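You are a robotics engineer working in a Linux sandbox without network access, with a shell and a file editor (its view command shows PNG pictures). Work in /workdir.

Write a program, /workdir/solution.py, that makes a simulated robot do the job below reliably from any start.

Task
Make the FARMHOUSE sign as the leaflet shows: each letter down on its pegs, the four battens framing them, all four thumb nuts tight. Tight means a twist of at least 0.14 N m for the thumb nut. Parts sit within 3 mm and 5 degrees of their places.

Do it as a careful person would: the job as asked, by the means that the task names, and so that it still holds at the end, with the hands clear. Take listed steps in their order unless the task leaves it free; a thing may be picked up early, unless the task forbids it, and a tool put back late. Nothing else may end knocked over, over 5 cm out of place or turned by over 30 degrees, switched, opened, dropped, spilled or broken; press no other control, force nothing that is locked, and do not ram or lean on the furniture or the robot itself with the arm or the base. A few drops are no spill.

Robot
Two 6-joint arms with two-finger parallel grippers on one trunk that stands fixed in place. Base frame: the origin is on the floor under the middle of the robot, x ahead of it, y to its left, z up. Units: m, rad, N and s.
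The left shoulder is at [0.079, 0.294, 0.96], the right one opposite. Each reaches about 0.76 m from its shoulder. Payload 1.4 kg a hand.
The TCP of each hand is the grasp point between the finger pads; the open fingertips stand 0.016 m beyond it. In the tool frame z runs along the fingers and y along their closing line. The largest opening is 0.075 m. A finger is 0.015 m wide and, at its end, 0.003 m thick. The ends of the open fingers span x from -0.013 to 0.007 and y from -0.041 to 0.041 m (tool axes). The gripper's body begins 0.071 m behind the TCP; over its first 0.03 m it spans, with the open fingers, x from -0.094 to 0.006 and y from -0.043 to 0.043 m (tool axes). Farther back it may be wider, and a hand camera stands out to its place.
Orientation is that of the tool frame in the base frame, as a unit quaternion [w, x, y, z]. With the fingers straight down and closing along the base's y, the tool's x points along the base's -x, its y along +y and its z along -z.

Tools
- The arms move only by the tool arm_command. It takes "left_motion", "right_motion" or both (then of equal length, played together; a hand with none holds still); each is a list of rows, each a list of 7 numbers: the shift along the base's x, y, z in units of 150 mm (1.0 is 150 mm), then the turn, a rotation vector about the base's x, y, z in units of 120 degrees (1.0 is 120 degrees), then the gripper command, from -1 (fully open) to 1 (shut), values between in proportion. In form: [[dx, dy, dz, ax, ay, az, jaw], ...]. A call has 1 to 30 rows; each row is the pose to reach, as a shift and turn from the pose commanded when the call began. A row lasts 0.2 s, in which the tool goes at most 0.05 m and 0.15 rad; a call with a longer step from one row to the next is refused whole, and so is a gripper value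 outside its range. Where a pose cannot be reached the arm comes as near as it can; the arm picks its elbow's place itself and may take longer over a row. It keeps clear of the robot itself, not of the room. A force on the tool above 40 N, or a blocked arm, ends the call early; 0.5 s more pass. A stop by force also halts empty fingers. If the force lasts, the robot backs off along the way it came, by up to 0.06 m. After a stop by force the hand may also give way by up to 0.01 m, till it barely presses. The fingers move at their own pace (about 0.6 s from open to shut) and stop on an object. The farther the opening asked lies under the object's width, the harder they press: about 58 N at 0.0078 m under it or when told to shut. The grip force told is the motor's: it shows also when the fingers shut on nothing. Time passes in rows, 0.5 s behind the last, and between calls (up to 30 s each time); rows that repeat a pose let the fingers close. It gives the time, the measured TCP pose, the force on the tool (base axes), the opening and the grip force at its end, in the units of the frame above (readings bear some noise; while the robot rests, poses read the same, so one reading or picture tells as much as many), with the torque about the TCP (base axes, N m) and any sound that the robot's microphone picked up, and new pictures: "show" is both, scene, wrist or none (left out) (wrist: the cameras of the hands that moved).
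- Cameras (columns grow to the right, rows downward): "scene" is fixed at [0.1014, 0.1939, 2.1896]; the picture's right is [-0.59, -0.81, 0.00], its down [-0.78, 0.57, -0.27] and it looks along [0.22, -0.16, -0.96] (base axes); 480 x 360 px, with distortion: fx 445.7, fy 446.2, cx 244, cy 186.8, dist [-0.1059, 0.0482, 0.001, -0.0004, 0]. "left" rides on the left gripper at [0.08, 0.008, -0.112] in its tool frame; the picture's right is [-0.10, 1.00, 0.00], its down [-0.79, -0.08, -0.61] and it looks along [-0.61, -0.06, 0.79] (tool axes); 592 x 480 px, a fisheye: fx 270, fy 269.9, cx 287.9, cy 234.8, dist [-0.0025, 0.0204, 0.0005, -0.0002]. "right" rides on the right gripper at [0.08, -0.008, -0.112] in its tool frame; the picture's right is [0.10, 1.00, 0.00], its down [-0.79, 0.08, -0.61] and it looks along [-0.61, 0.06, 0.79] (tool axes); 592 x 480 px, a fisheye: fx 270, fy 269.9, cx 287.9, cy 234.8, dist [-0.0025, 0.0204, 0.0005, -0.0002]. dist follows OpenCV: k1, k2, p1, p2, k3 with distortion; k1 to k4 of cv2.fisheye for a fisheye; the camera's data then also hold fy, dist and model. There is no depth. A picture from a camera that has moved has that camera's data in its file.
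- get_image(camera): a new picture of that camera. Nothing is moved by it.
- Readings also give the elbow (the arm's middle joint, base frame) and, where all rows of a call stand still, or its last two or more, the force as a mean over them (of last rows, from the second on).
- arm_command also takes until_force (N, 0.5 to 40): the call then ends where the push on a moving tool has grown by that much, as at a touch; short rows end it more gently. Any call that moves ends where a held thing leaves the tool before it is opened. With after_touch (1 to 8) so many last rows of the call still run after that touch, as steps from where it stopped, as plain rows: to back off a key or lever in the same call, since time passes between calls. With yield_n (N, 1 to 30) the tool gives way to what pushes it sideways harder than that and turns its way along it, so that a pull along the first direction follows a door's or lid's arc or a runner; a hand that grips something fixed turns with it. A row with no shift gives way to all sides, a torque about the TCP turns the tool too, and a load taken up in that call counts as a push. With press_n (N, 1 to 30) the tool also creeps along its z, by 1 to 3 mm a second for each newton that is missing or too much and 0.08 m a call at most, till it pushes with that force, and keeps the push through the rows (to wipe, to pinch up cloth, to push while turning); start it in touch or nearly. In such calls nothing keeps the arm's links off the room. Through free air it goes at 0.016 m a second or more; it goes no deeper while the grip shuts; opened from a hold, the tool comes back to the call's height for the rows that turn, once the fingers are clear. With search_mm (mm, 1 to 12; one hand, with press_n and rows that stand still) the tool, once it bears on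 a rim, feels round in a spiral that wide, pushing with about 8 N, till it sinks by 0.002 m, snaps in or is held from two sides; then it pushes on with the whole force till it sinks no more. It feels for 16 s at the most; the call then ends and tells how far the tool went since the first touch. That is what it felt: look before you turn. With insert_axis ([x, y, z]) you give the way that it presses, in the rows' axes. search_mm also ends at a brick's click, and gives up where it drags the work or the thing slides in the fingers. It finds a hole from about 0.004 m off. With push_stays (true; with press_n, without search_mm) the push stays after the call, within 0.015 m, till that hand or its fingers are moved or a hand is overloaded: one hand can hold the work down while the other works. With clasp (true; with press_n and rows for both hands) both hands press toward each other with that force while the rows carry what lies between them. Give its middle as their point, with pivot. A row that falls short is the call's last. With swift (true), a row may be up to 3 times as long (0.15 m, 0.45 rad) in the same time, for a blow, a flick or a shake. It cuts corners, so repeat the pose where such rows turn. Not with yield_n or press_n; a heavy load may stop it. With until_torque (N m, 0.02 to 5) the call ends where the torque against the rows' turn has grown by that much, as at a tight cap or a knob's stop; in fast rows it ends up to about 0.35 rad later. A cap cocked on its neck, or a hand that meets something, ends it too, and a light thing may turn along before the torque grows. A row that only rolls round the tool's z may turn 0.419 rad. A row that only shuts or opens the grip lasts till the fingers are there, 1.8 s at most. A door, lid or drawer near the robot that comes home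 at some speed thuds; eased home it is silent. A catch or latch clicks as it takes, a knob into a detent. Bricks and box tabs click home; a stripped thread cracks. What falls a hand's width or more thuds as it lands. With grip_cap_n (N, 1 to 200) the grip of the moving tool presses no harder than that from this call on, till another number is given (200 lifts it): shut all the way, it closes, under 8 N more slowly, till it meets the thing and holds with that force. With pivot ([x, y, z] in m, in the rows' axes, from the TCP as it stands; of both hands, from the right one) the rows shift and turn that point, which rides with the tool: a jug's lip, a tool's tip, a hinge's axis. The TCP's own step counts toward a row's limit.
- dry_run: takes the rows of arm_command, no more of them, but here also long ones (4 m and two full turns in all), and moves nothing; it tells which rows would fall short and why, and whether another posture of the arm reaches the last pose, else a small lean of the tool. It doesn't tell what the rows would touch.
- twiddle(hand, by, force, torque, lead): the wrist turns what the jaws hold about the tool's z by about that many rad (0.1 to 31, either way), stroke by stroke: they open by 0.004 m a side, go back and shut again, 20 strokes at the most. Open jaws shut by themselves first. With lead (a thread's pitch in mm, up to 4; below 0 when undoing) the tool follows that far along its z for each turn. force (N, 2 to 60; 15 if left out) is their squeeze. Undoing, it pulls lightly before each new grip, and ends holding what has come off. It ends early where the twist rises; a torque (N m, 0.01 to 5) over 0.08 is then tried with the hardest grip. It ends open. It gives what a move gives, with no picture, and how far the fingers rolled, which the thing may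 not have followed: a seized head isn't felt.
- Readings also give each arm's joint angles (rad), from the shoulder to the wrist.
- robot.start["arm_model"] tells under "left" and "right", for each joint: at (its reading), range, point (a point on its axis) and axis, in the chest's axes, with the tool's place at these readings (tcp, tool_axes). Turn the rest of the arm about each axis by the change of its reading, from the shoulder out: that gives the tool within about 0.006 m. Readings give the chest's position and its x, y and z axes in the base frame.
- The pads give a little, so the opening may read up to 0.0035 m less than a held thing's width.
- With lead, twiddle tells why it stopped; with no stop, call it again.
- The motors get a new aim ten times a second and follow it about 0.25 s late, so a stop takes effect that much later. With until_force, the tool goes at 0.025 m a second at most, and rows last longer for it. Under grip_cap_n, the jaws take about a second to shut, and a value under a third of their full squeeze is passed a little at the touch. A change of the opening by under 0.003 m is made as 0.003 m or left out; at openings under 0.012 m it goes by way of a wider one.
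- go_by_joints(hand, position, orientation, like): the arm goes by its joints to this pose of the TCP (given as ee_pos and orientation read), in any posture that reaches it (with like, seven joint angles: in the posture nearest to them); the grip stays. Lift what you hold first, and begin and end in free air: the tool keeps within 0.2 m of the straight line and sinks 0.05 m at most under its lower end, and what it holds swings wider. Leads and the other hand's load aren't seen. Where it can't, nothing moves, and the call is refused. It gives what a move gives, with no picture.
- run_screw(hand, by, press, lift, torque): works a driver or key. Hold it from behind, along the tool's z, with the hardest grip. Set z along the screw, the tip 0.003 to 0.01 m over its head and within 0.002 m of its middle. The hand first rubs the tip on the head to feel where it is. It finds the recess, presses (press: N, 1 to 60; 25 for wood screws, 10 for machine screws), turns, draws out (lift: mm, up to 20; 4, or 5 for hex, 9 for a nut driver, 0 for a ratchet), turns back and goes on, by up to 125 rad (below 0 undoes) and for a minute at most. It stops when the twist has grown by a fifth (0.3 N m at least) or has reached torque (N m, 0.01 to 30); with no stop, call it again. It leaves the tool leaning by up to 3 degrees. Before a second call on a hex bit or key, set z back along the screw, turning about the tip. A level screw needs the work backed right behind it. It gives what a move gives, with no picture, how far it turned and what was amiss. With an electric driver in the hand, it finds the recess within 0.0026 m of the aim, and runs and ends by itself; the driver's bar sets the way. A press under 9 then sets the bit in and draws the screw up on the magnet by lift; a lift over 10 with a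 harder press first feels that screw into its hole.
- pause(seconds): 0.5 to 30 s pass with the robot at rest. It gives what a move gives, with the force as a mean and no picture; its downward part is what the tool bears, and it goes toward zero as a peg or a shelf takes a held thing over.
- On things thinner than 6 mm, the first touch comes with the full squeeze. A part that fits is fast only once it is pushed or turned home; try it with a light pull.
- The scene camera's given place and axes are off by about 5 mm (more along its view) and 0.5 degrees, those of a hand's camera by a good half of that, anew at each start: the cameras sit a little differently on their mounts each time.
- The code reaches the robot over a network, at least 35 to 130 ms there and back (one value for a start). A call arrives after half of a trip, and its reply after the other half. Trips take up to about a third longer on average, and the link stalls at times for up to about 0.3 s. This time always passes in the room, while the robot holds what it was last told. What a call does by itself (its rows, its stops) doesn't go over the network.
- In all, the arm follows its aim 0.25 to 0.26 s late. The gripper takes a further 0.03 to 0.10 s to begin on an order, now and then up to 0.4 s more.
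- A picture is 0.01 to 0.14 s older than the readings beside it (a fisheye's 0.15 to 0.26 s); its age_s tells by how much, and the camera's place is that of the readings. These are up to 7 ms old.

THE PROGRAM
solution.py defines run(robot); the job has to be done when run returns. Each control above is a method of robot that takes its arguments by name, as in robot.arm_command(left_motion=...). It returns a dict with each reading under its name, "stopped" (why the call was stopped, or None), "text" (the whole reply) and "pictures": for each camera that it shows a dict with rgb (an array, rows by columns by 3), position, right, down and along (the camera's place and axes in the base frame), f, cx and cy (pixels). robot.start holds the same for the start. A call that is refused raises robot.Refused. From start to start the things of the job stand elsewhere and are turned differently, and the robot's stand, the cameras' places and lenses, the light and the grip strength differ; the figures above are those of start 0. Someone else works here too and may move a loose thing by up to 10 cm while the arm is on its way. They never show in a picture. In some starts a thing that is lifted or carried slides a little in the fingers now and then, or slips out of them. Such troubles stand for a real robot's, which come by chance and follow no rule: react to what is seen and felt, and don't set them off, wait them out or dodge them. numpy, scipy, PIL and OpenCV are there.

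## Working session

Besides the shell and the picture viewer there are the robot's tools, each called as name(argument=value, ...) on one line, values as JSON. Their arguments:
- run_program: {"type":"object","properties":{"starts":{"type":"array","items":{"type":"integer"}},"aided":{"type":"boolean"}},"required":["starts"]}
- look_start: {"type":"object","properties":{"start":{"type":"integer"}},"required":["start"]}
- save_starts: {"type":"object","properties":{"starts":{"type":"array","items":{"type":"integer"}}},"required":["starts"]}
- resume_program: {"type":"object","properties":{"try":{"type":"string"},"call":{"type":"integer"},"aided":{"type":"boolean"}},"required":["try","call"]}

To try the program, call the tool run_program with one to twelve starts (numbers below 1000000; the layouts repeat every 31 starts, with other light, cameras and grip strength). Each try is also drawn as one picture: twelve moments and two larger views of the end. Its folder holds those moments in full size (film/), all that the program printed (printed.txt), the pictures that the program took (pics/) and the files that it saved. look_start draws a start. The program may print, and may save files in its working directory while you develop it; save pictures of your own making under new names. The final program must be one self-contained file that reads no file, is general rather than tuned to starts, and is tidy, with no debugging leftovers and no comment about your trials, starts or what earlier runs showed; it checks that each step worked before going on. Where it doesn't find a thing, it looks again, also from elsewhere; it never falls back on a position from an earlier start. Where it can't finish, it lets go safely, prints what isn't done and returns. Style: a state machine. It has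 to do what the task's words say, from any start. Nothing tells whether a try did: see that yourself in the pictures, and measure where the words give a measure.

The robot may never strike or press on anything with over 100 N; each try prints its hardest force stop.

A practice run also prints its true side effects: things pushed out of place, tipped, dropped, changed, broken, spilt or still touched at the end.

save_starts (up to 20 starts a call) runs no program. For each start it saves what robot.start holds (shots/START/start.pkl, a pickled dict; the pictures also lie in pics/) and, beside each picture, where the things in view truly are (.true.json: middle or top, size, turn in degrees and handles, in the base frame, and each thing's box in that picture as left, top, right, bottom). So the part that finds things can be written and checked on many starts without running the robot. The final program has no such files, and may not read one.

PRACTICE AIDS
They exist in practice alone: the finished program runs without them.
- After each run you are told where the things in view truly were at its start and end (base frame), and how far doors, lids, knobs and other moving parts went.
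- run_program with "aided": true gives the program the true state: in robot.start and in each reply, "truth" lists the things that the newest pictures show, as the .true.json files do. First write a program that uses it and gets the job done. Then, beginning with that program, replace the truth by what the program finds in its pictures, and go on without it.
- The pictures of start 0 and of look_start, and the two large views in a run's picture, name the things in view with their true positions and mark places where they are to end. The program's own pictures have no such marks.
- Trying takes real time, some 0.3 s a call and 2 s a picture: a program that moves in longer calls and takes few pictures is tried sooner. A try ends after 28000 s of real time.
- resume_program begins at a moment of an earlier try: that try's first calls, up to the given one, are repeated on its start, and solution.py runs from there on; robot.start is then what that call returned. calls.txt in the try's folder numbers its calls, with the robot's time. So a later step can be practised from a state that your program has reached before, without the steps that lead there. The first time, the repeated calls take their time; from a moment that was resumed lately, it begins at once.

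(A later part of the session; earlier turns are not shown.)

```bash
cd /workdir; wc -l src/*.py; cat src/p1_geometry.py; cat src/p5_robot.py
```

```text
   139 src/p1_geometry.py
   341 src/p2_shapes.py
   169 src/p3_view.py
   273 src/p4_find.py
   329 src/p5_robot.py
   501 src/p6_plan.py
   154 src/p7_cell.py
   532 src/p8_job.py
  2438 total
"""Builds the FARMHOUSE sign: nine letters, two short battens, two long battens, four thumb nuts.

Every part is found in the hand cameras' pictures, measured again in the fingers and steered onto
its pegs or studs against the board as the same picture shows it. Lengths are in metres and angles
in radians; the shapes of the parts are written in millimetres.
"""
import cv2
import numpy as np
from numpy.linalg import norm

MM = 0.001
DEG = np.pi / 180
UP = np.array([0.0, 0.0, 1.0])
SIDES = ("left", "right")


# ---------------------------------------------------------------- rigid motions

def turn(vector):
    return cv2.Rodrigues(np.asarray(vector, float))[0]


def turn_vector(R):
    w = np.array([R[2, 1] - R[1, 2], R[0, 2] - R[2, 0], R[1, 0] - R[0, 1]]) / 2
    sine, cosine = norm(w), (np.trace(R) - 1) / 2
    if cosine < -0.99:
        return cv2.Rodrigues(R)[0].ravel()
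    return w * (np.arctan2(sine, cosine) / sine if sine > 1e-12 else 1.0)


def frame(R=None, at=None):
    M = np.eye(4)
    if R is not None:
        M[:3, :3] = R
    if at is not None:
        M[:3, 3] = at
    return M


def shift(x=0.0, y=0.0, z=0.0):
    return frame(at=(x, y, z))


def flat(x, y, z, yaw):
    return frame(turn(UP * yaw), (x, y, z))


def small(d):
    """The motion for six numbers: a shift and a turn vector."""
    return frame(turn(d[3:6]), d[:3])


def six(M):
    return np.r_[M[:3, 3], turn_vector(M[:3, :3])]


def inverse(M):
    return frame(M[:3, :3].T, -M[:3, :3].T @ M[:3, 3])


def apply(M, points):
    return np.asarray(points) @ M[:3, :3].T + M[:3, 3]


def between(A, B, share):
    R = turn(share * turn_vector(B[:3, :3] @ A[:3, :3].T)) @ A[:3, :3]
    return frame(R, A[:3, 3] + share * (B[:3, 3] - A[:3, 3]))


def yaw_of(M):
    return np.arctan2(M[1, 0], M[0, 0])


def tilt_of(M):
    return np.arccos(np.clip(M[2, 2], -1, 1))


def wrap(angle):
    return (angle + np.pi) % (2 * np.pi) - np.pi


def unit(v):
    return v / (norm(v, axis=-1, keepdims=True) + 1e-12)


def quaternion(R):
    v = turn_vector(R)
    return [float(a) for a in np.r_[np.cos(norm(v) / 2), unit(v) * np.sin(norm(v) / 2)]]


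# ---------------------------------------------------------------- the arm's links

DOWN = np.diag([-1.0, 1.0, -1.0])
JOINT_AXES = np.array([[0, 0, 1], [0, 1, 0], [0, 1, 0], [0, 1, 0], [1, 0, 0], [0, 0, 1]], float)
JOINT_POINTS = np.array([[60, 0, 0], [80, 0, 0], [80, 0, 264], [325, 0, 324], [325, 0, 250], [325, 0, 250]]) * MM
TOOL_AT_ZERO = frame(DOWN, np.array([281, 0, 83.7]) * MM)
SHOULDER = {"left": np.array([0, 0.3, 0.96]), "right": np.array([0, -0.3, 0.96])}
UPPER_ARM, FOREARM, WRIST = 0.264, np.hypot(0.245, 0.06), 0.074
ELBOW_STRAIGHT = -np.arctan2(0.245, 0.06)
JOINT_LOW = np.array([-1.9, -1.0, ELBOW_STRAIGHT + 0.3, -177.5 * DEG, -87.5 * DEG, -117.5 * DEG])
JOINT_HIGH = np.array([1.9, 1.9, 1.3, -2.5 * DEG, 87.5 * DEG, 117.5 * DEG])


def forward(side, q, with_jacobian=False):
    M = frame(at=SHOULDER[side])
    axes, points = [], []
    for axis, point, angle in zip(JOINT_AXES, JOINT_POINTS, q):
        axes.append(M[:3, :3] @ axis)
        points.append(apply(M, point))
        R = turn(axis * angle)
        M = M @ frame(R, point - R @ point)
    M = M @ TOOL_AT_ZERO
    if not with_jacobian:
        return M
    return M, np.vstack([np.cross(axes, M[:3, 3] - np.array(points)).T, np.transpose(axes)])


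def backward(side, M):
    """The joint angles of a tool pose, elbow up; beyond its reach the arm is taken as stretched."""
    R = M[:3, :3] @ DOWN
    wrist = M[:3, 3] - SHOULDER[side] + R @ (JOINT_POINTS[5] - TOOL_AT_ZERO[:3, 3]) - JOINT_POINTS[0]
    swing = np.arctan2(wrist[1], wrist[0])
    Q = turn(-swing * UP) @ R
    pitch = np.arctan2(Q[0, 2], Q[2, 2])
    x = np.hypot(wrist[0], wrist[1]) - 0.02 + WRIST * np.sin(pitch)
    z = wrist[2] + WRIST * np.cos(pitch)
    a, b = UPPER_ARM, FOREARM
    d = np.clip(np.hypot(x, z), 0.05, a + b - 1e-9)
    shoulder = np.arctan2(x, z) - np.arccos((a * a + d * d - b * b) / (2 * a * d))
    elbow = np.pi - np.arccos((a * a + b * b - d * d) / (2 * a * b)) + ELBOW_STRAIGHT
    return np.array([swing, shoulder, elbow, pitch - shoulder - elbow,
                     -np.arcsin(np.clip(Q[1, 2], -1, 1)), np.arctan2(Q[1, 0], Q[1, 1])])


def pointing(yaw, pitch=0.0, lean=0.0):
    """Fingers down, the camera looking toward yaw; pitch lifts the fingers that way, lean sideways."""
    return turn(UP * yaw) @ turn([0, -pitch, 0]) @ turn([lean, 0, 0]) @ DOWN


# ---------------------------------------------------------------- where the arms truly are

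PLAY = np.array([6, 29, 15, 21, 18, 14]) * 1e-3
SAG = np.array([0, 5, 3, -1, 0, 0]) * 1e-3
BACKLASH = np.array([3.2, 2, 0.5, 3, 3.4, 3.2]) * 1e-3
FLEX = np.array([0, 45, 0, 94, 88, 0]) * 1e-3
STIFFNESS = np.array([80, 80, 80, 10, 10, 10.0])
MODEL_DOUBT = np.diag(np.square([0.8 * MM] * 3 + [0.003] * 3))
FULL_OPENING = 0.075


class Calibration:
    """A Kalman filter over the board's pose and, for each arm, the errors of its readings.

    An arm has six numbers each for joint offsets, the tool's seat, backlash and flex.
    """

    def __init__(self):
        arm = np.r_[np.zeros(12), BACKLASH, FLEX]
        doubt = np.r_[[0.02] * 3, [0.06] * 3, [1.5 * MM] * 3, [0.006] * 3, [0.001] * 6, [0.02] * 6]
        self.state = np.r_[0.45, 0, 0.748, -np.pi / 2, arm, arm]
        self.covariance = np.diag(np.square(np.r_[0.2, 0.2, 0.01, 0.3, doubt, doubt]))

    @staticmethod
    def place(side):
        start = 4 + 24 * SIDES.index(side)
        return slice(start, start + 24)

    @property
    def board(self):
        return flat(*self.state[:4])

    @staticmethod
    def weight_levers(side, q):
        M, J = forward(side, q, True)
        centre = M[:3, :3] @ [-0.044, 0, -0.1]
        return -(J[:3] + np.cross(J[3:].T, centre).T)[2]

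    def terms(self, side):
        return self.state[self.place(side)].reshape(4, 6)

    def true_joints(self, side, q, way):
        offsets, _, backlash, flex = self.terms(side)
        return q + offsets - backlash * way + flex * self.weight_levers(side, q + offsets)

    def read_joints(self, side, q, way):
        offsets, _, backlash, flex = self.terms(side)
        return q - offsets + backlash * way - flex * self.weight_levers(side, q)

    def predict(self, side, q, way):
        """The tool's pose, and how its pose against the board changes with the state."""
        true = self.true_joints(side, q, way)
        M, J = forward(side, true, True)
        M = M @ small(self.terms(side)[1])
        to_tool = np.kron(np.eye(2), M[:3, :3].T)
        J = to_tool @ J
        H = np.zeros((6, len(self.state)))
        H[:3, :3] = -M[:3, :3].T
        H[:, 3] = -to_tool @ np.r_[np.cross(UP, M[:3, 3] - self.state[:3]), UP]
        H[:, self.place(side)] = np.c_[J, np.eye(6), -J * way, J * self.weight_levers(side, true)]
        return M, H

    def doubt(self, side, q, way):
        H = self.predict(side, q, way)[1]
        return H @ self.covariance @ H.T + MODEL_DOUBT

    def loosen_board(self, amount):
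        self.covariance[[0, 1, 3], [0, 1, 3]] += np.square([amount, amount, amount / 0.3])

    def update(self, side, q, way, on_board, information):
        """Takes in the tool's pose as it was seen in the board's frame."""
        noise = np.linalg.inv(information + np.eye(6)) + MODEL_DOUBT
        before = self.state.copy()
        for _ in range(3):
            M, H = self.predict(side, q, way)
            surprise = six(inverse(M) @ self.board @ on_board) + H @ (self.state - before)
            gain = self.covariance @ H.T @ np.linalg.inv(H @ self.covariance @ H.T + noise)
            self.state = before + gain @ surprise
        self.covariance -= gain @ H @ self.covariance
        self.covariance = (self.covariance + self.covariance.T) / 2
        drifting = np.arange(6) + self.place(side).start
        self.covariance[drifting, drifting] += 0.0002 ** 2
        self.loosen_board(0.05 * MM)


class Arm:
    """One arm. Friction holds each joint back by its play, so commands lead the joint by as much."""

    def __init__(self, side, calibration, reply):
        self.side, self.calibration = side, calibration
        self.outward = -1 if side == "left" else 1
        self.mount, self.gains = None, None
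        self.play = {1: PLAY - SAG, -1: PLAY + SAG}
        self.read(reply)
        self.command = self.q.copy()
        self.jaw = -1.0
        self.in_step = False
        self.refused = []

    def read(self, reply):
        q = np.array(reply[self.side + "_joint angles"])[[0, 1, 3, 4, 5, 6]] - np.array([0, 0, 1, 1, 1, 0]) * np.pi / 2
        self.q = q * ([-1, 1, 1, 1, 1, 1] if self.side == "left" else [1, 1, 1, 1, -1, -1])
        self.opening = reply[self.side + "_opening"]
        self.twist = reply[self.side + "_moment"][2]

    @property
    def way(self):
        return np.tanh(2 * (self.command - self.q) / PLAY)

    @property
    def joints(self):
        return self.calibration.true_joints(self.side, self.q, self.way)

    @property
    def seat(self):
        return small(self.calibration.terms(self.side)[1])

    @property
    def tool(self):
        return self.tool_at(self.joints)

    def tool_at(self, joints):
        """The tool's pose in the board's frame."""
        return inverse(self.calibration.board) @ forward(self.side, joints) @ self.seat

    def joints_for(self, tool):
        return backward(self.side, self.calibration.board @ tool @ inverse(self.seat))

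    def offset(self, point):
        """The level way from the arm's first axis to a point, in the board's frame."""
        return (point - apply(inverse(self.calibration.board), SHOULDER[self.side] + JOINT_POINTS[0])) * [1, 1, 0]

    def room(self, joints):
        """How far the joints keep from their ends, in radians."""
        q = joints - self.calibration.terms(self.side)[0]
        return min((q - JOINT_LOW - PLAY).min(), (JOINT_HIGH - PLAY - q).min())

    def plays(self, joints):
        """The leads that move the joints up and down; the shoulder's grow with the arm's reach."""
        load = np.array([1, 1 - 0.36 * joints[2], 1, 1, 1, 1])
        return self.play[1] * load, -self.play[-1] * load

    def commands_for(self, path, push=None):
        """Commands that take the true joints along a path; push is a force to add at its end."""
        aim, command, commands = self.joints, self.command.copy(), []
        travel = np.abs(path - aim).max(0)
        present = np.clip(self.command - self.q, -1.4 * PLAY, 1.4 * PLAY) * (travel < 0.02)
        resting = (travel <= 0.001) & ((np.arange(6) == 2) | (push is not None))
        command = np.where(resting, self.q + np.mean(self.plays(aim), 0), command)
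        self.last_way = np.zeros(6)
        for joints in path:
            way = np.sign(joints - aim) * (np.abs(joints - aim) > 0.001)
            up, down = self.plays(joints)
            lead = np.where(way > 0, np.maximum(up, present), np.minimum(down, present))
            command = np.where(way != 0, self.calibration.read_joints(self.side, joints, way) + lead, command)
            aim = np.where(way != 0, joints, aim)
            self.last_way = np.where(way != 0, way, self.last_way)
            commands.append(command)
        if push is not None:
            commands += [command + share * self.strain(np.r_[push, 0, 0, 0]) for share in (0.33, 0.67, 1)]
        return list(np.clip(commands, JOINT_LOW - [0, 0, 0.15, 0, 0, 0], JOINT_HIGH))

    def strain(self, wrench):
        """What a force and a torque at the tool, in the board's axes, add to the joints' commands."""
        return self.rates(self.tool[:3, 3]).T @ wrench / STIFFNESS

    def rates(self, point):
        """How a point that rides with the tool shifts and turns for each joint, in the board's axes."""
        M, J = forward(self.side, self.joints, True)
        board = self.calibration.board
        lever = apply(board, point) - M[:3, 3]
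        return np.kron(np.eye(2), board[:3, :3].T) @ np.r_[J[:3] + np.cross(J[3:].T, lever).T, J[3:]]

    def line(self, start, goal, step=0.012):
        """The true joint angles along a straight move of the tool."""
        size = max(norm(goal[:3, 3] - start[:3, 3]), 0.3 * norm(six(inverse(start) @ goal)[3:]))
        return [self.joints_for(between(start, goal, share)) for share in np.linspace(0, 1, int(size / step) + 2)[1:]]

    def learn_play(self, before):
        for way, lead in zip((1, -1), self.plays(self.q)):
            sure = (self.last_way == way) & (way * (self.q - before) > 0.004)
            ratio = np.clip((self.command - self.q) / lead, 0.4, 1.6)
            self.play[way] = np.where(sure, self.play[way] * (0.9 + 0.1 * ratio), self.play[way])


class Trouble(Exception):
    """A step did not work."""


class Body:
    """The robot: moves the arms along paths of true joint angles and takes pictures."""

    def __init__(self, robot):
        self.robot = robot
        self.calibration = Calibration()
        self.arms = {side: Arm(side, self.calibration, robot.start) for side in SIDES}

    def read(self, reply):
        for arm in self.arms.values():
            arm.read(reply)
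        return reply

    def take_command(self, arm):
        """Rows count from the commanded pose, which only a move by joints states outright."""
        M = forward(arm.side, np.clip(arm.q, JOINT_LOW, JOINT_HIGH))
        for rise in (0.01, 0.04):
            goal = shift(z=rise) @ M
            try:
                self.robot.go_by_joints(hand=arm.side, position=goal[:3, 3].tolist(), orientation=quaternion(goal[:3, :3]))
            except self.robot.Refused:
                continue
            arm.command, arm.in_step = backward(arm.side, goal), True
            break
        self.read(self.robot.pause(seconds=0.5))

    @staticmethod
    def rows(arm, commands, jaw):
        origin = forward(arm.side, arm.command)
        poses = [forward(arm.side, command) for command in commands]
        return [[*((M[:3, 3] - origin[:3, 3]) / 0.15).tolist(),
                 *(turn_vector(M[:3, :3] @ origin[:3, :3].T) / (120 * DEG)).tolist(), float(jaw)] for M in poses]

    def send(self, commands, **options):
        """Plays equally long lists of joint commands, by arm."""
        steps = {arm: [arm.command] for arm in commands}
        for index in range(len(next(iter(commands.values())))):
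            size = 0
            for arm, own in commands.items():
                A, B = forward(arm.side, steps[arm][-1]), forward(arm.side, own[index])
                size = max(size, norm(B[:3, 3] - A[:3, 3]) / 0.045, norm(six(inverse(A) @ B)[3:]) / 0.135)
            for arm, own in commands.items():
                steps[arm] += list(np.linspace(steps[arm][-1], own[index], int(size) + 2)[1:])
        for first in range(1, len(next(iter(steps.values()))), 22):
            batch = {arm: own[first:first + 22] for arm, own in steps.items()}
            self.play({arm: self.rows(arm, own, arm.jaw) for arm, own in batch.items()},
                      {arm: own[-1] for arm, own in batch.items()}, **options)

    def play(self, rows, ends, **options):
        """Plays rows, by arm, that end at the given joint commands."""
        reply = self.read(self.robot.arm_command(**{arm.side + "_motion": own for arm, own in rows.items()}, **options))
        short = bool(reply["stopped"]) or "short" in reply["text"]
        for arm, end in ends.items():
            arm.command = arm.q.copy() if short else end
            arm.in_step &= not short
        if short:
            raise Trouble("the move ended early: " + (reply["stopped"] or "out of reach"))

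    def follow(self, paths, push=None, free=True):
        """Takes arms along paths of true joint angles, together, and lets them come to rest."""
        for arm, path in paths.items():
            if min(joints[2] for joints in path) < ELBOW_STRAIGHT + 0.01:
                raise Trouble("the way is out of reach")
            if not arm.in_step:
                self.take_command(arm)
        before = {arm: arm.q for arm in paths}
        commands = {arm: arm.commands_for(path, push) for arm, path in paths.items()}
        length = max(map(len, commands.values())) + 2
        self.send({arm: own + own[-1:] * (length - len(own)) for arm, own in commands.items()})
        if free and push is None:
            for arm in paths:
                arm.learn_play(before[arm])

    def move(self, goals, step=0.012, **options):
        """Moves tools, by arm, straight to their poses."""
        starts = {arm: arm.tool for arm in goals}
        size = max(max(norm(goals[arm][:3, 3] - M[:3, 3]), 0.3 * norm(six(inverse(M) @ goals[arm])[3:]))
                   for arm, M in starts.items())
        shares = np.linspace(0, 1, int(size / step) + 2)[1:]
        self.follow({arm: [arm.joints_for(between(M, goals[arm], share)) for share in shares]
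                     for arm, M in starts.items()}, **options)

    def settle(self, goals, tolerance):
        """Moves tools to their poses, again where the readings show them off."""
        for _ in range(3):
            self.move(goals, 0.007)
            goals = {arm: goal for arm, goal in goals.items() if norm(arm.tool[:3, 3] - goal[:3, 3]) > tolerance}
            if not goals:
                break

    def stir(self, arms, force, twist):
        """Lets tools that bear on something push once round sideways, and twist to and fro."""
        wrenches = [np.r_[force * np.cos(angle), force * np.sin(angle), 0, 0, 0, twist * np.sin(2 * angle + force)]
                    for angle in np.arange(0, 391, 30) * DEG] + [np.zeros(6)]
        self.send({arm: [arm.command + arm.strain(wrench) for wrench in wrenches] for arm in arms})

    def stroke(self, arm, path, opening, squeeze):
        """Opens the fingers, swings along a path of true joint angles, grips and swings back."""
        commands = arm.commands_for(np.array(path + path[-2::-1]))
        out, back = commands[:len(path)], commands[len(path):]
        rows = (self.rows(arm, [arm.command] + out + out[-1:], 1 - 2 * opening / FULL_OPENING)
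                + self.rows(arm, out[-1:] + back + back[-1:], 1.0))
        arm.jaw = 1.0
        self.play({arm: rows}, {arm: back[-1]}, swift=True, grip_cap_n=squeeze)

    def allows(self, arm, tool):
        """Whether the robot would go to a pose without meeting itself; notes a pose that it would not."""
        joints = arm.joints_for(tool)
        commands = np.linspace(arm.command, self.calibration.read_joints(arm.side, joints, 0), 6)[1:]
        reply = self.robot.dry_run(**{arm.side + "_motion": self.rows(arm, commands, arm.jaw)})
        short = "5" in reply.get(arm.side + " hand would fall short", "").split("(")[0]
        if short:
            arm.refused.append(joints)
        return not short

    def relax(self, arms):
        """Takes the push out of arms, so that they stay where they are when the fingers let go."""
        self.send({arm: [arm.q + np.mean(arm.plays(arm.q), 0)] * 2 for arm in arms})

    def jaws(self, openings):
        for arm, opening in openings.items():
            arm.jaw = float(np.clip(1 - 2 * opening / FULL_OPENING, -1, 1))
        self.send({arm: [arm.command] * 3 for arm in openings}, grip_cap_n=200)

    def look(self, arm):
        picture = self.robot.get_image(camera=arm.side)["pictures"][arm.side]
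        if arm.mount is None:
            self.find_fingers(arm, picture)
        return View(picture, arm.tool, arm.mount, arm.opening, np.ones(3) if arm.gains is None else arm.gains)

    @staticmethod
    def find_fingers(arm, picture):
        """Takes the camera's place on the hand from the outline of the fingers."""
        mount = nominal_mount(arm.side)
        view = View(picture, np.eye(4), mount, arm.opening, np.ones(3))
        prior = np.diag(1 / np.square([5 * MM] * 3 + [1e-5] * 3))
        fit = view.align(finger_edges(arm.opening), inverse(mount), prior, (14, 8, 4, 2, 2))
        arm.mount = inverse(fit.pose) if fit.share > 0.6 else mount
```

```bash
cd /workdir; cat src/p6_plan.py
```

```text
# ---------------------------------------------------------------- the table and what lies on it

BOARD_SOLID = (BOARD, shift(z=MAT_Z / 2))
PINS = [(PIN, frame(at=foot)) for foot in PEGS] + [(STUD, frame(at=foot)) for foot in STUDS]
PLACES = {LETTERS[name]: [letter_place(name)] for name in WORD}
PLACES[SHORT] = [flat(side * STUD_X * MM, 0, SHORT.height / 2, np.pi / 2) for side in (-1, 1)]
PLACES[LONG] = [shift(0, side * STUD_Y * MM, LONG.height / 2) for side in (-1, 1)]
PLACES[NUT] = [frame(at=foot + UP * (LONG.height + NUT.height / 2)) for foot in STUDS]
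LEAFLET_X, LEAFLET_Y, WALL_X = 0.29, 0.2, 0.6
STEPS = ("letter", "short batten", "long batten", "nut")


def gap_to(solids, points):
    """The least distance of points from (shape, pose) solids, up to 30 mm."""
    least = 30 * MM
    low, high = points.min(0), points.max(0)
    for shape, pose in solids:
        centre = pose[:3, 3]
        if norm(centre - np.clip(centre, low, high)) < shape.radius + shape.height + least:
            least = min(least, shape.gap((points - centre) @ pose[:3, :3]).min())
    return least


def height_above_ground(points):
    return min(points[:, 2].min() - TABLE_Z, gap_to([BOARD_SOLID, (MAT, MAT_PLACE)], points))


def on_table(shape, pose):
    """Whether a part could lie there; the pictures on the leaflet are no parts."""
    x, y, z = pose[:3, 3]
    on_leaflet = abs(x) < LEAFLET_X - 0.05 and y > (LEAFLET_Y if shape.kind == "letter" else LEAFLET_Y + 0.08)
    return abs(x) < 0.62 and -0.21 < y < 0.42 and TABLE_Z - 8 * MM < z < 50 * MM and not on_leaflet


class Part:
    """A part of the kit: its pose in the board's frame, if known, and the place it has been put on.

    For a nut, rounds counts how often it has been found tight.
    """

    def __init__(self, shape):
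        self.shape = shape
        self.pose, self.merit, self.place = None, 0.0, None
        self.last_seen = None
        self.failures = 0
        self.inspected, self.rounds = False, 0

    def forget(self):
        if self.pose is not None:
            self.last_seen = self.pose[:3, 3]
        self.pose, self.merit, self.place = None, 0.0, None
        self.inspected = False

    def covers(self, shape, pose):
        """Whether another thing at that pose would be this one, seen again."""
        offset = pose[:3, 3] - self.pose[:3, 3]
        return ((norm(offset[:2]) < 20 * MM and abs(offset[2]) < 11 * MM)
                or self.shape.gap(apply(inverse(self.pose), pose[:3, 3])) < 5 * MM
                or shape.gap(apply(inverse(pose), self.pose[:3, 3])) < 5 * MM)


class Lost(Trouble):
    """A part is not where it should be."""

    def __init__(self, part):
        super().__init__(f"the {part.shape.name} does not show where it should be")
        part.forget()


class Table:
    """What is known of the parts."""

    def __init__(self):
        self.parts = [Part(shape) for shape, places in PLACES.items() for _ in places]

    def solids(self, but=None):
        return [(part.shape, part.pose) for part in self.parts if part.pose is not None and part is not but]

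    def landmarks(self):
        return [(part.shape, part.pose) for part in self.parts if part.place is not None and part.shape is not NUT]

    def missing(self):
        return [part for part in self.parts if part.pose is None]

    def open_parts(self):
        """The parts of the first step that is not done."""
        for kind in STEPS:
            parts = [part for part in self.parts if part.shape.kind == kind and part.place is None]
            if parts:
                return parts
        return []

    def free_places(self, shape):
        return [place for place in PLACES[shape] if not any(part.place is place for part in self.parts)]

    def note(self, shape, fit):
        """Takes in a sighting, unless a better one contradicts it."""
        rivals = [part for part in self.parts if part.pose is not None and part.covers(shape, fit.pose)]
        if not on_table(shape, fit.pose) or any(part.place is not None or part.merit >= fit.merit for part in rivals):
            return
        loose = [part for part in self.parts if part.shape is shape and part.place is None]
        own = min(loose, key=lambda part: (part not in rivals, part.merit), default=None)
        if own is not None and own.merit < fit.merit:
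            for part in rivals:
                part.forget()
            own.pose, own.merit, own.inspected = fit.pose, fit.merit, False

    def search(self, view, around, reach, floor=MAT_Z):
        """Looks in a picture for the kinds of parts that are missing or doubtful."""
        wanted = {part.shape for part in self.parts if part.place is None
                  and (part.pose is None or (part.shape.kind == "letter" and part.merit < 0.6 * part.shape.size))}
        names = [name for name in WORD if LETTERS[name] in wanted]
        found = [(LETTERS[name], fit) for name, fit in find_letters(view, names, floor, around, reach)] if names else []
        if SHORT in wanted:
            found += [(SHORT, fit) for fit in find_battens(view, SHORT, floor, around, reach + 0.05, np.arange(0, 180, 4) * DEG)]
        if LONG in wanted:
            found += [(LONG, fit) for fit in find_battens(view, LONG, floor, around, 0.35, np.arange(-21, 21.1, 1.5) * DEG)]
        if NUT in wanted:
            found += [(NUT, fit) for fit in find_nuts(view, floor, around, reach + 0.05)]
        for shape, fit in sorted(found, key=lambda pair: -pair[1].merit):
            if fit.share > 0.75:
                fit.pose = resting(shape, fit.pose, view.eye)
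                self.note(shape, fit)


# ---------------------------------------------------------------- planning holds and moves

PAD = np.array([0, 0, 10 * MM])
HOVER = 35 * MM
GIVE = 4 * MM
LEANS = (0, 6, -6, 12, -12, 18, -18, 24, -24, 30, -30, 36, -36)
PITCHES = np.array([10, 0, 20, 30, 40, -12]) * DEG
SCREWING_PITCH, NUT_YAW = 10 * DEG, 125 * DEG
FETCHING_PITCHES = np.array([-33, -22, -6, 10, 24, 36, 47]) * DEG
FARTHEST_NUT, LONGEST_PULL = 0.675, 0.065
RELEASE_TILTS = np.array([0, 14, 54, 100, 122, 180]) * DEG
NUT_STOPS = [(x, y) for x in (-0.372, 0.372) for y in np.arange(-0.11, 0.12, 0.055)]
NUT_STOPS += [(x, y) for x in np.arange(-0.21, 0.22, 0.07) for y in (-0.12, 0.12)]


def hand_outline():
    """Points on one finger, with the jaws shut, and on the hand's body and camera."""
    finger = []
    for z in (16, 12, 8, 4, 0, -6, -12, -20, -28, -38, -47, -56):
        thickness = np.interp(z, FINGER_BACK[::-1, 2], FINGER_BACK[::-1, 1])
        far = np.interp(z, [-56, *FINGER_PAD[:0:-1, 2]], [-71, *FINGER_PAD[:0:-1, 0]]) - 1
        finger += [(x, y, z) for x in np.linspace(far, 6.5, int((6.5 - far) / (4 if z > -10 else 8)) + 2)
                   for y in (0, thickness)]
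    body = [(x, y, -60) for x in np.linspace(-94, 10, 11) for y in np.linspace(-46, 46, 9)]
    camera = [(x, y, z) for x in (68, 94) for y in (-21, 0, 21) for z in (-99, -123)]
    return np.array(finger) * MM, np.array(body + camera) * MM


FINGER_POINTS, BODY_POINTS = hand_outline()
WRIST_POINTS = np.array([(-44, 0, -166), (-44, 0, -240)]) * MM


def over_the_wall(tool):
    """How much too near the hand or the wrist comes to the wall at the table's right end."""
    return max(apply(tool, BODY_POINTS)[:, 0].max() + 15 * MM, apply(tool, WRIST_POINTS)[:, 0].max() + 90 * MM) - WALL_X


def hand_points(opening):
    finger = FINGER_POINTS + [0, opening / 2, 0]
    return np.vstack([finger, finger * [1, -1, 1], BODY_POINTS])


def hand_gap(part, solids, points):
    """The room around a hand's points. A nut may sit deeper or shallower than planned, so the body needs more."""
    gap = gap_to(solids, points)
    return min(gap, gap_to(solids, points[-len(BODY_POINTS):]) - 6 * MM) if part.shape is NUT else gap


def reach_cost(arm, tool):
    """How awkward a pose is for an arm; infinite where it is out of reach or too near the trunk."""
    joints = arm.joints_for(tool)
    room = arm.room(joints)
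    body = apply(tool, BODY_POINTS)
    ahead, aside, _ = apply(arm.calibration.board, body).T
    inward = aside * arm.outward
    near = ahead[inward > -0.25].min(initial=1)
    if (room < 0.01 or inward.max() > 0.24 or near < 0.14 or over_the_wall(tool) > 0
            or any(np.abs(joints - other).max() < 0.12 for other in arm.refused)):
        return np.inf
    x, y, z = tool[:3, 3]
    front = np.maximum(LEAFLET_Y, (z < 0.06) * (y + 0.01 - np.maximum(np.sign(x) * (x - body[:, 0]) - 0.03, 0)))
    leaflet = (body[:, 1] - front - 0.2 * body[:, 2])[np.abs(body[:, 0]) < LEAFLET_X + 0.06 * (z < 0.06)].max(initial=0)
    stretch, fold = max(-20 * DEG - joints[2], 0), max(joints[2] - 45 * DEG, 0)
    return 8 * max(0.2 - room, 0) + stretch + 4 * stretch ** 2 + 6 * fold + 60 * (max(0.175 - near, 0) + leaflet)


def pose_cost(arm, tool):
    """The reach cost of a pose together with the way up from it."""
    cost = reach_cost(arm, tool)
    return cost if np.isinf(cost) else max(cost, reach_cost(arm, shift(z=HOVER) @ tool))


class Hold:
    """A way to hold a part: the tool in the part's frame as it comes to grip, and once it has gripped.

    A pressed hold is taken with the fingertips on the ground.
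    """

    def __init__(self, coming, tool, width, cost, pressed=False):
        self.coming, self.tool, self.width, self.cost, self.pressed = coming, tool, width, cost, pressed
        self.opening = min(width + 16 * MM, FULL_OPENING)


def tips_down(R, middle, floor, opening):
    """The tool, turned by R, with its pads around a vertical line and its fingertips just over a floor."""
    tool = frame(R, middle - R @ PAD)
    return shift(z=floor + 2 * MM - apply(tool, hand_points(opening)[:-len(BODY_POINTS)])[:, 2].min()) @ tool


def holds_on(shape, grips, lean):
    """Holds on a flat part; a batten that is taken with a lean turns square to the pads as they close."""
    for rank, (x, y, closing, width) in enumerate(grips):
        for flip in (0, 180):
            for pitch in PITCHES:
                R, low = pointing((closing - 90 + flip) * DEG, pitch), -shape.height / 2
                for rise in (0, 3 * MM) if abs(lean) < 15 * DEG else (0,):
                    height = low + rise + (9.5 + 6.5 * abs(np.sin(pitch)) - 6 * (1 - np.cos(pitch))) * MM
                    middle = np.array([x * MM, y * MM, height])
                    tool, leaning = frame(R, middle - R @ PAD), turn([lean, 0, 0]) @ R
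                    coming = frame(leaning, middle + UP * 12 * MM * abs(np.sin(lean)) - leaning @ PAD)
                    if abs(lean) > 15 * DEG:
                        coming = tips_down(leaning, middle, low, (width + 16) * MM)
                    cost = 0.2 * rank + 1.5 * abs(pitch - 8 * DEG) + 6 * abs(lean) + rise / (3 * MM)
                    yield Hold(coming, tool, width * MM, cost, abs(lean) > 15 * DEG)


def holds_on_nut(pose, pitches):
    """Holds on a nut's knob. The gripped nut's frame has its y along the pads' closing line."""
    axis, centre = pose[:3, 2], pose[:3, 3]
    floor, heading = centre[2] + (NUT.rim @ pose[2, :3]).min(), np.arctan2(axis[1], axis[0])
    for yaw in heading + np.arange(0, 360, 15) * DEG:
        for pitch in pitches:
            R = pointing(yaw, pitch)
            skew = axis @ R[:, 1]
            if abs(skew) < 0.6:
                square = unit(axis - skew * R[:, 1])
                gripped = frame(np.c_[np.cross(R[:, 1], square), R[:, 1], square], centre)
                coming = tips_down(R, centre + axis * 1.5 * MM + R[:, 2] * 3 * MM, floor, NUT.WIDTH + 16 * MM)
                tool = inverse(gripped) @ shift(z=-2 * MM) @ coming
                tool[1, 3] = 0
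                cost = abs(pitch - SCREWING_PITCH) + 6 * abs(skew) + 8 * max(pitch - 45 * DEG, -25 * DEG - pitch, 0)
                yield Hold(inverse(pose) @ coming, tool, NUT.WIDTH, cost, True)


class Plan:
    """Which arms take a part by which holds, and where to; place is None for a stop on the way."""

    def __init__(self, part, holds, goal, place, cost):
        self.part, self.holds, self.goal, self.place, self.cost = part, holds, goal, place, cost


class Planner:
    def __init__(self, table, arms):
        self.table, self.arms = table, arms
        self.tried = []

    def obstacles(self, part, pose):
        return self.table.solids(but=part) + PINS + ([BOARD_SOLID] if pose[2, 3] < 5 * MM else [])

    def pick_cost(self, arm, part, pose, hold):
        """The cost of taking a part with a hold; sets the hold's opening to what leaves most room."""
        tool = pose @ hold.coming
        cost = pose_cost(arm, tool)
        if np.isinf(cost):
            return cost
        solids, best = self.obstacles(part, pose) + [(part.shape, pose)], -1
        for spare in (16,) if hold.pressed else (16, 11, 7):
            opening = min(hold.width + spare * MM, FULL_OPENING)
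            points = apply(tool, hand_points(opening))
            gap = hand_gap(part, solids, points) if height_above_ground(points) > 1.5 * MM else -1
            if gap > best:
                best, hold.opening = gap, opening
            if best > 5 * MM:
                break
        tried = sum(side == arm.side and norm(six(inverse(other) @ tool) * [1, 1, 1, 0.1, 0.1, 0.1]) < 0.02
                    for side, other in self.tried)
        return cost + hold.cost + 2 * tried + max(6 - best / MM, 0) ** 2 / 6 if best > 1 * MM else np.inf

    def put_cost(self, arm, part, goal, tool_in_part, width, give=0.0):
        """The cost of putting a held part down; give is how far the fingertips may reach below the ground."""
        tool = shift(z=GIVE * (part.shape is NUT and goal[2, 3] > LONG.height)) @ goal @ tool_in_part
        points = apply(tool, hand_points(width + 5 * MM))
        if points[-len(BODY_POINTS):, 2].min() < MAT_Z + 6 * MM:
            return np.inf
        cost = pose_cost(arm, tool)
        if np.isinf(cost):
            return cost
        gap = hand_gap(part, self.obstacles(part, goal), points)
        if gap < 0.5 * MM or height_above_ground(points + UP * give) < 0.5 * MM:
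            return np.inf
        return cost + max(4 - gap / MM, 0) ** 2 / 6

    def picks(self, part, pose, pitches=(SCREWING_PITCH,)):
        """For each team of arms, the holds that each of them can get, cheapest first."""
        shape = part.shape
        leans = np.array(LEANS if isinstance(shape, Batten) else [0]) * DEG
        for team in [self.arms] if shape is LONG else [[arm] for arm in self.arms]:
            for lean in leans:
                options = {}
                for arm in team:
                    holds = holds_on_nut(pose, pitches) if shape is NUT else self.holds(arm, shape, pose, lean)
                    costs = [(self.pick_cost(arm, part, pose, hold), hold) for hold in holds]
                    options[arm] = sorted((pair for pair in costs if np.isfinite(pair[0])), key=lambda pair: pair[0])
                if all(options.values()):
                    yield options
                    if max(own[0][0] for own in options.values()) < 0.6:
                        break

    @staticmethod
    def holds(arm, shape, pose, lean):
        """The holds on a flat part; on a long batten, those at the arm's own end that look outward."""
        if shape is not LONG:
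            return holds_on(shape, shape.grips, lean)
        grips = [grip for grip in shape.grips if grip[0] * pose[0, 0] * arm.outward > 0]
        return [hold for hold in holds_on(shape, grips, lean) if hold.tool[0, 0] * hold.tool[0, 3] > 0]

    def best(self, part, picks, goals):
        """The cheapest plan that takes a part to one of the (goal, place) pairs, or None."""
        best = None
        for options in picks:
            for goal, place in goals:
                holds, total = {}, 0.0
                for arm, own in options.items():
                    least = np.inf
                    for cost, hold in own:
                        if cost < least:
                            cost += self.put_cost(arm, part, goal, hold.tool, hold.width, GIVE * hold.pressed)
                            if cost < least:
                                least, holds[arm] = cost, hold
                    total += least / len(options)
                if np.isfinite(total) and (best is None or total < best.cost):
                    best = Plan(part, holds, goal, place, total)
        return best

    def goals(self, shape):
        if shape is NUT:
            turns = (NUT_YAW,)
        else:
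            turns = (0, np.pi) if shape.symmetric else (0,)
        return [(place @ flat(0, 0, 0, yaw), place) for place in self.table.free_places(shape) for yaw in turns]

    def direct(self, part, pose):
        if part.shape is NUT and tilt_of(pose) > 20 * DEG:
            return None
        return self.best(part, list(self.picks(part, pose)), self.goals(part.shape))

    def stops(self, part):
        """Free poses on the mat for a part, those nearest to where it belongs first."""
        shape = part.shape
        spots = [(x, -0.118) for x in np.arange(-0.36, 0.361, 0.02)]
        spots += [(side * 0.365, y) for side in (-1, 1) for y in np.arange(-0.1, 0.11, 0.025)]
        homes = np.array([place[:2, 3] for place in self.table.free_places(shape)] or [part.pose[:2, 3]])
        spots.sort(key=lambda spot: norm(homes - spot, axis=1).min() + 0.3 * norm(part.pose[:2, 3] - spot))
        solids = self.table.solids(but=part) + [BOARD_SOLID]
        rim = shape.rim * [1, 1, 0]
        for x, y in spots:
            poses = [flat(x, y, MAT_Z + shape.height / 2, yaw) for yaw in np.arange(0, 360, 30) * DEG]
            poses = [pose for pose in poses if gap_to(solids, apply(pose, rim)) > 13 * MM
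                     and (np.abs(apply(inverse(MAT_PLACE) @ pose, rim)[:, :2]) < MAT.outline.max(0) + 4 * MM).all()]
            if poses:
                yield poses

    def by_way_of_a_stop(self, part):
        """A plan that first lays a part down where it can be taken better, or None."""
        picks, best = list(self.picks(part, part.pose)), None
        if not picks:
            return None
        for count, poses in enumerate(self.stops(part)):
            for pose in poses:
                first = self.best(part, picks, [(pose, None)])
                second = first and (best is None or first.cost < best.cost) and self.direct(part, pose)
                if second and (best is None or first.cost + second.cost < best.cost):
                    first.cost += second.cost
                    best = first
            if best and count >= 1:
                break
        return best

    def onward_cost(self, part, spot, upright):
        """How well a nut could go on from a stop: to a stud if it stands upright, else by another turn."""
        pose = lying(NUT, np.eye(3), np.r_[spot, 0])
        if gap_to(self.table.solids(but=part), pose[None, :3, 3]) < 29 * MM:
            return np.inf
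        if not upright:
            return 15 * min(abs(norm(arm.offset(pose[:3, 3])) - 0.38) for arm in self.arms) + 2 * (abs(spot[0]) < 0.3)
        onward = self.direct(part, pose)
        homes = [norm(place[:2, 3] - spot) for place in self.table.free_places(NUT)]
        return onward.cost if onward else 5 + 10 * min(homes, default=0)

    def nut_stop(self, part):
        """A plan that lays a nut on a stop, as nearly upright as one move can turn it, or None."""
        picks = []
        for options in self.picks(part, part.pose, FETCHING_PITCHES):
            (arm, own), = options.items()
            by_angle = {round(np.arctan2(*hold.tool[[0, 2], 2]) / (5 * DEG)): (cost, hold) for cost, hold in own[::-1]}
            picks.append({arm: sorted(by_angle.values(), key=lambda pair: pair[0])})
        best, onward = None, {}
        for tilt in RELEASE_TILTS[RELEASE_TILTS < tilt_of(part.pose) + 20 * DEG]:
            upright = tilt < 20 * DEG
            turns = [turn(UP * yaw) @ turn([0, way * tilt, 0]) for yaw in np.arange(0, 360, 30) * DEG for way in (1, -1)]
            for spot in NUT_STOPS:
                plan = self.best(part, picks, [(lying(NUT, R, np.r_[spot, 0]), None) for R in turns])
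                if plan and (not best or plan.cost + 3 * tilt < best.cost):
                    if (spot, upright) not in onward:
                        onward[spot, upright] = self.onward_cost(part, spot, upright)
                    plan.cost += 3 * tilt + 4 * (not upright) + onward[spot, upright]
                    best = plan if plan.cost < (best.cost if best else np.inf) else best
        return best

    def plan(self, part):
        direct = self.direct(part, part.pose)
        if direct and (direct.cost < 3 or part.shape is LONG):
            return direct
        other = self.nut_stop(part) if part.shape is NUT else self.by_way_of_a_stop(part)
        return other if other and (not direct or other.cost + 1.5 < direct.cost) else direct

    def fetch_cost(self, part, spot):
        """The cost of the best hold on a nut that would stand at a spot."""
        if min(norm(arm.offset(spot)) for arm in self.arms) > FARTHEST_NUT:
            return np.inf
        picks = self.picks(part, lying(NUT, np.eye(3), spot), FETCHING_PITCHES)
        return min((own[0][0] for options in picks for own in options.values()), default=np.inf)

    def pull(self, part):
        """For a nut out of reach: an arm, its tool with a fingertip on the nut's top, and a way nearer; else None."""
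        top = part.pose[:3, 3] + UP * NUT.height / 2
        if top[1] < MAT_EDGE or np.isfinite(self.fetch_cost(part, top)):
            return None
        arm = min(self.arms, key=lambda arm: norm(arm.offset(top)))
        away = unit(arm.offset(top))
        ways = [np.array([x, y, 0]) for x in np.arange(-0.12, 0.121, 0.03)
                for y in {max(back, MAT_EDGE + 20 * MM - top[1]) for back in (-0.03, -0.06, -0.09)}]
        way = min(ways, key=lambda way: min(self.fetch_cost(part, top + way), 9) + 20 * norm(way) + 20 * way @ away)
        way = way * min(LONGEST_PULL / norm(way), 1)
        best, least = None, np.inf
        for yaw in np.arctan2(away[1], away[0]) + np.arange(-45, 46, 15) * DEG:
            for pitch in np.arange(42, 67, 3) * DEG:
                for roll in np.array([-90, -75, 75, 90]) * DEG:
                    R = pointing(yaw, pitch) @ turn(UP * roll)
                    tool = frame(R, top + R[:, 2] * [1, 1, 0] * 7 * MM + UP * 2 * MM - R[:, 2] * 16 * MM)
                    stroke = [shift(*(share * way - UP * 8 * MM)) @ tool for share in (0, 1)]
                    cost = max(pose_cost(arm, pose) for pose in stroke) + 4 * pitch + abs(np.cos(roll))
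                    if cost < least:
                        points = np.vstack([apply(pose, hand_points(0)) for pose in stroke])
                        if min(height_above_ground(points), gap_to(self.obstacles(part, part.pose), points)) > 3 * MM:
                            best, least = (arm, tool, way), cost
        return best

    @staticmethod
    def swing(arm, place, grasp, height, until=None):
        """True joint angles that turn a hand about a stud, from as far clockwise as it gets to the other end."""
        def tool(yaw):
            turned = place @ flat(0, 0, 0, yaw) @ grasp
            return shift(z=height - turned[2, 3]) @ turned

        def reached(yaw):
            return arm.room(arm.joints_for(tool(yaw))) > 0.17 and np.isfinite(reach_cost(arm, tool(yaw)))

        ends = [NUT_YAW, NUT_YAW]
        for end, step in ((0, -4 * DEG), (1, 4 * DEG)):
            while reached(ends[end] + step):
                ends[end] += step
        low, high = ends[0], ends[1] if until is None else until
        return [arm.joints_for(tool(yaw)) for yaw in np.linspace(low, high, int((high - low) / 0.38) + 2)]

    def side_view(self, part, sights):
        """An arm and a pose from which a nut shows from the side, unlike the earlier sights; or None."""
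        pose, best, least = lying(NUT, np.eye(3), part.pose[:3, 3]), None, np.inf
        for hold in holds_on_nut(pose, FETCHING_PITCHES):
            tool = shift(z=HOVER) @ pose @ hold.coming
            sight = unit(apply(tool, nominal_mount("left")[:3, 3]) - pose[:3, 3])
            apart = min([norm(sight - other) for other in sights] + [1.0])
            cost = 6 * (1 - apart) + (2 if sights else 6) * abs(np.arccos(sight[2]) - 62 * DEG)
            if cost < least and gap_to(self.table.solids() + PINS, apply(tool, hand_points(hold.opening))) > 8 * MM:
                for arm in self.arms:
                    if cost + reach_cost(arm, tool) < least:
                        best, least = (arm, tool), cost + reach_cost(arm, tool)
        return best

    @staticmethod
    def viewpoint(arm, spot, distance, yaw=None):
        """A pose from which the arm's camera sees a spot well, or None."""
        sight = np.array([-np.sin(20 * DEG), 0, np.cos(20 * DEG)])
        best, least = None, np.inf
        for own in np.arange(0, 360, 30) * DEG:
            for pitch in np.array([-25, -10, 5, 20, 35]) * DEG:
                R = pointing(own, pitch)
                for stretch in (1, 1.25, 1.55):
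                    tool = frame(R, spot - R @ (stretch * distance * sight + nominal_mount(arm.side)[:3, 3]))
                    cost = abs(pitch + 10 * DEG) + 2 * (stretch - 1)
                    cost += 0.3 * abs(arm.joints_for(tool)[5]) if yaw is None else abs(wrap(own - yaw))
                    if cost < least and apply(tool, hand_points(FULL_OPENING))[:, 2].min() > 55 * MM:
                        cost += reach_cost(arm, tool)
                        if cost < least:
                            best, least = tool, cost
        return best
```

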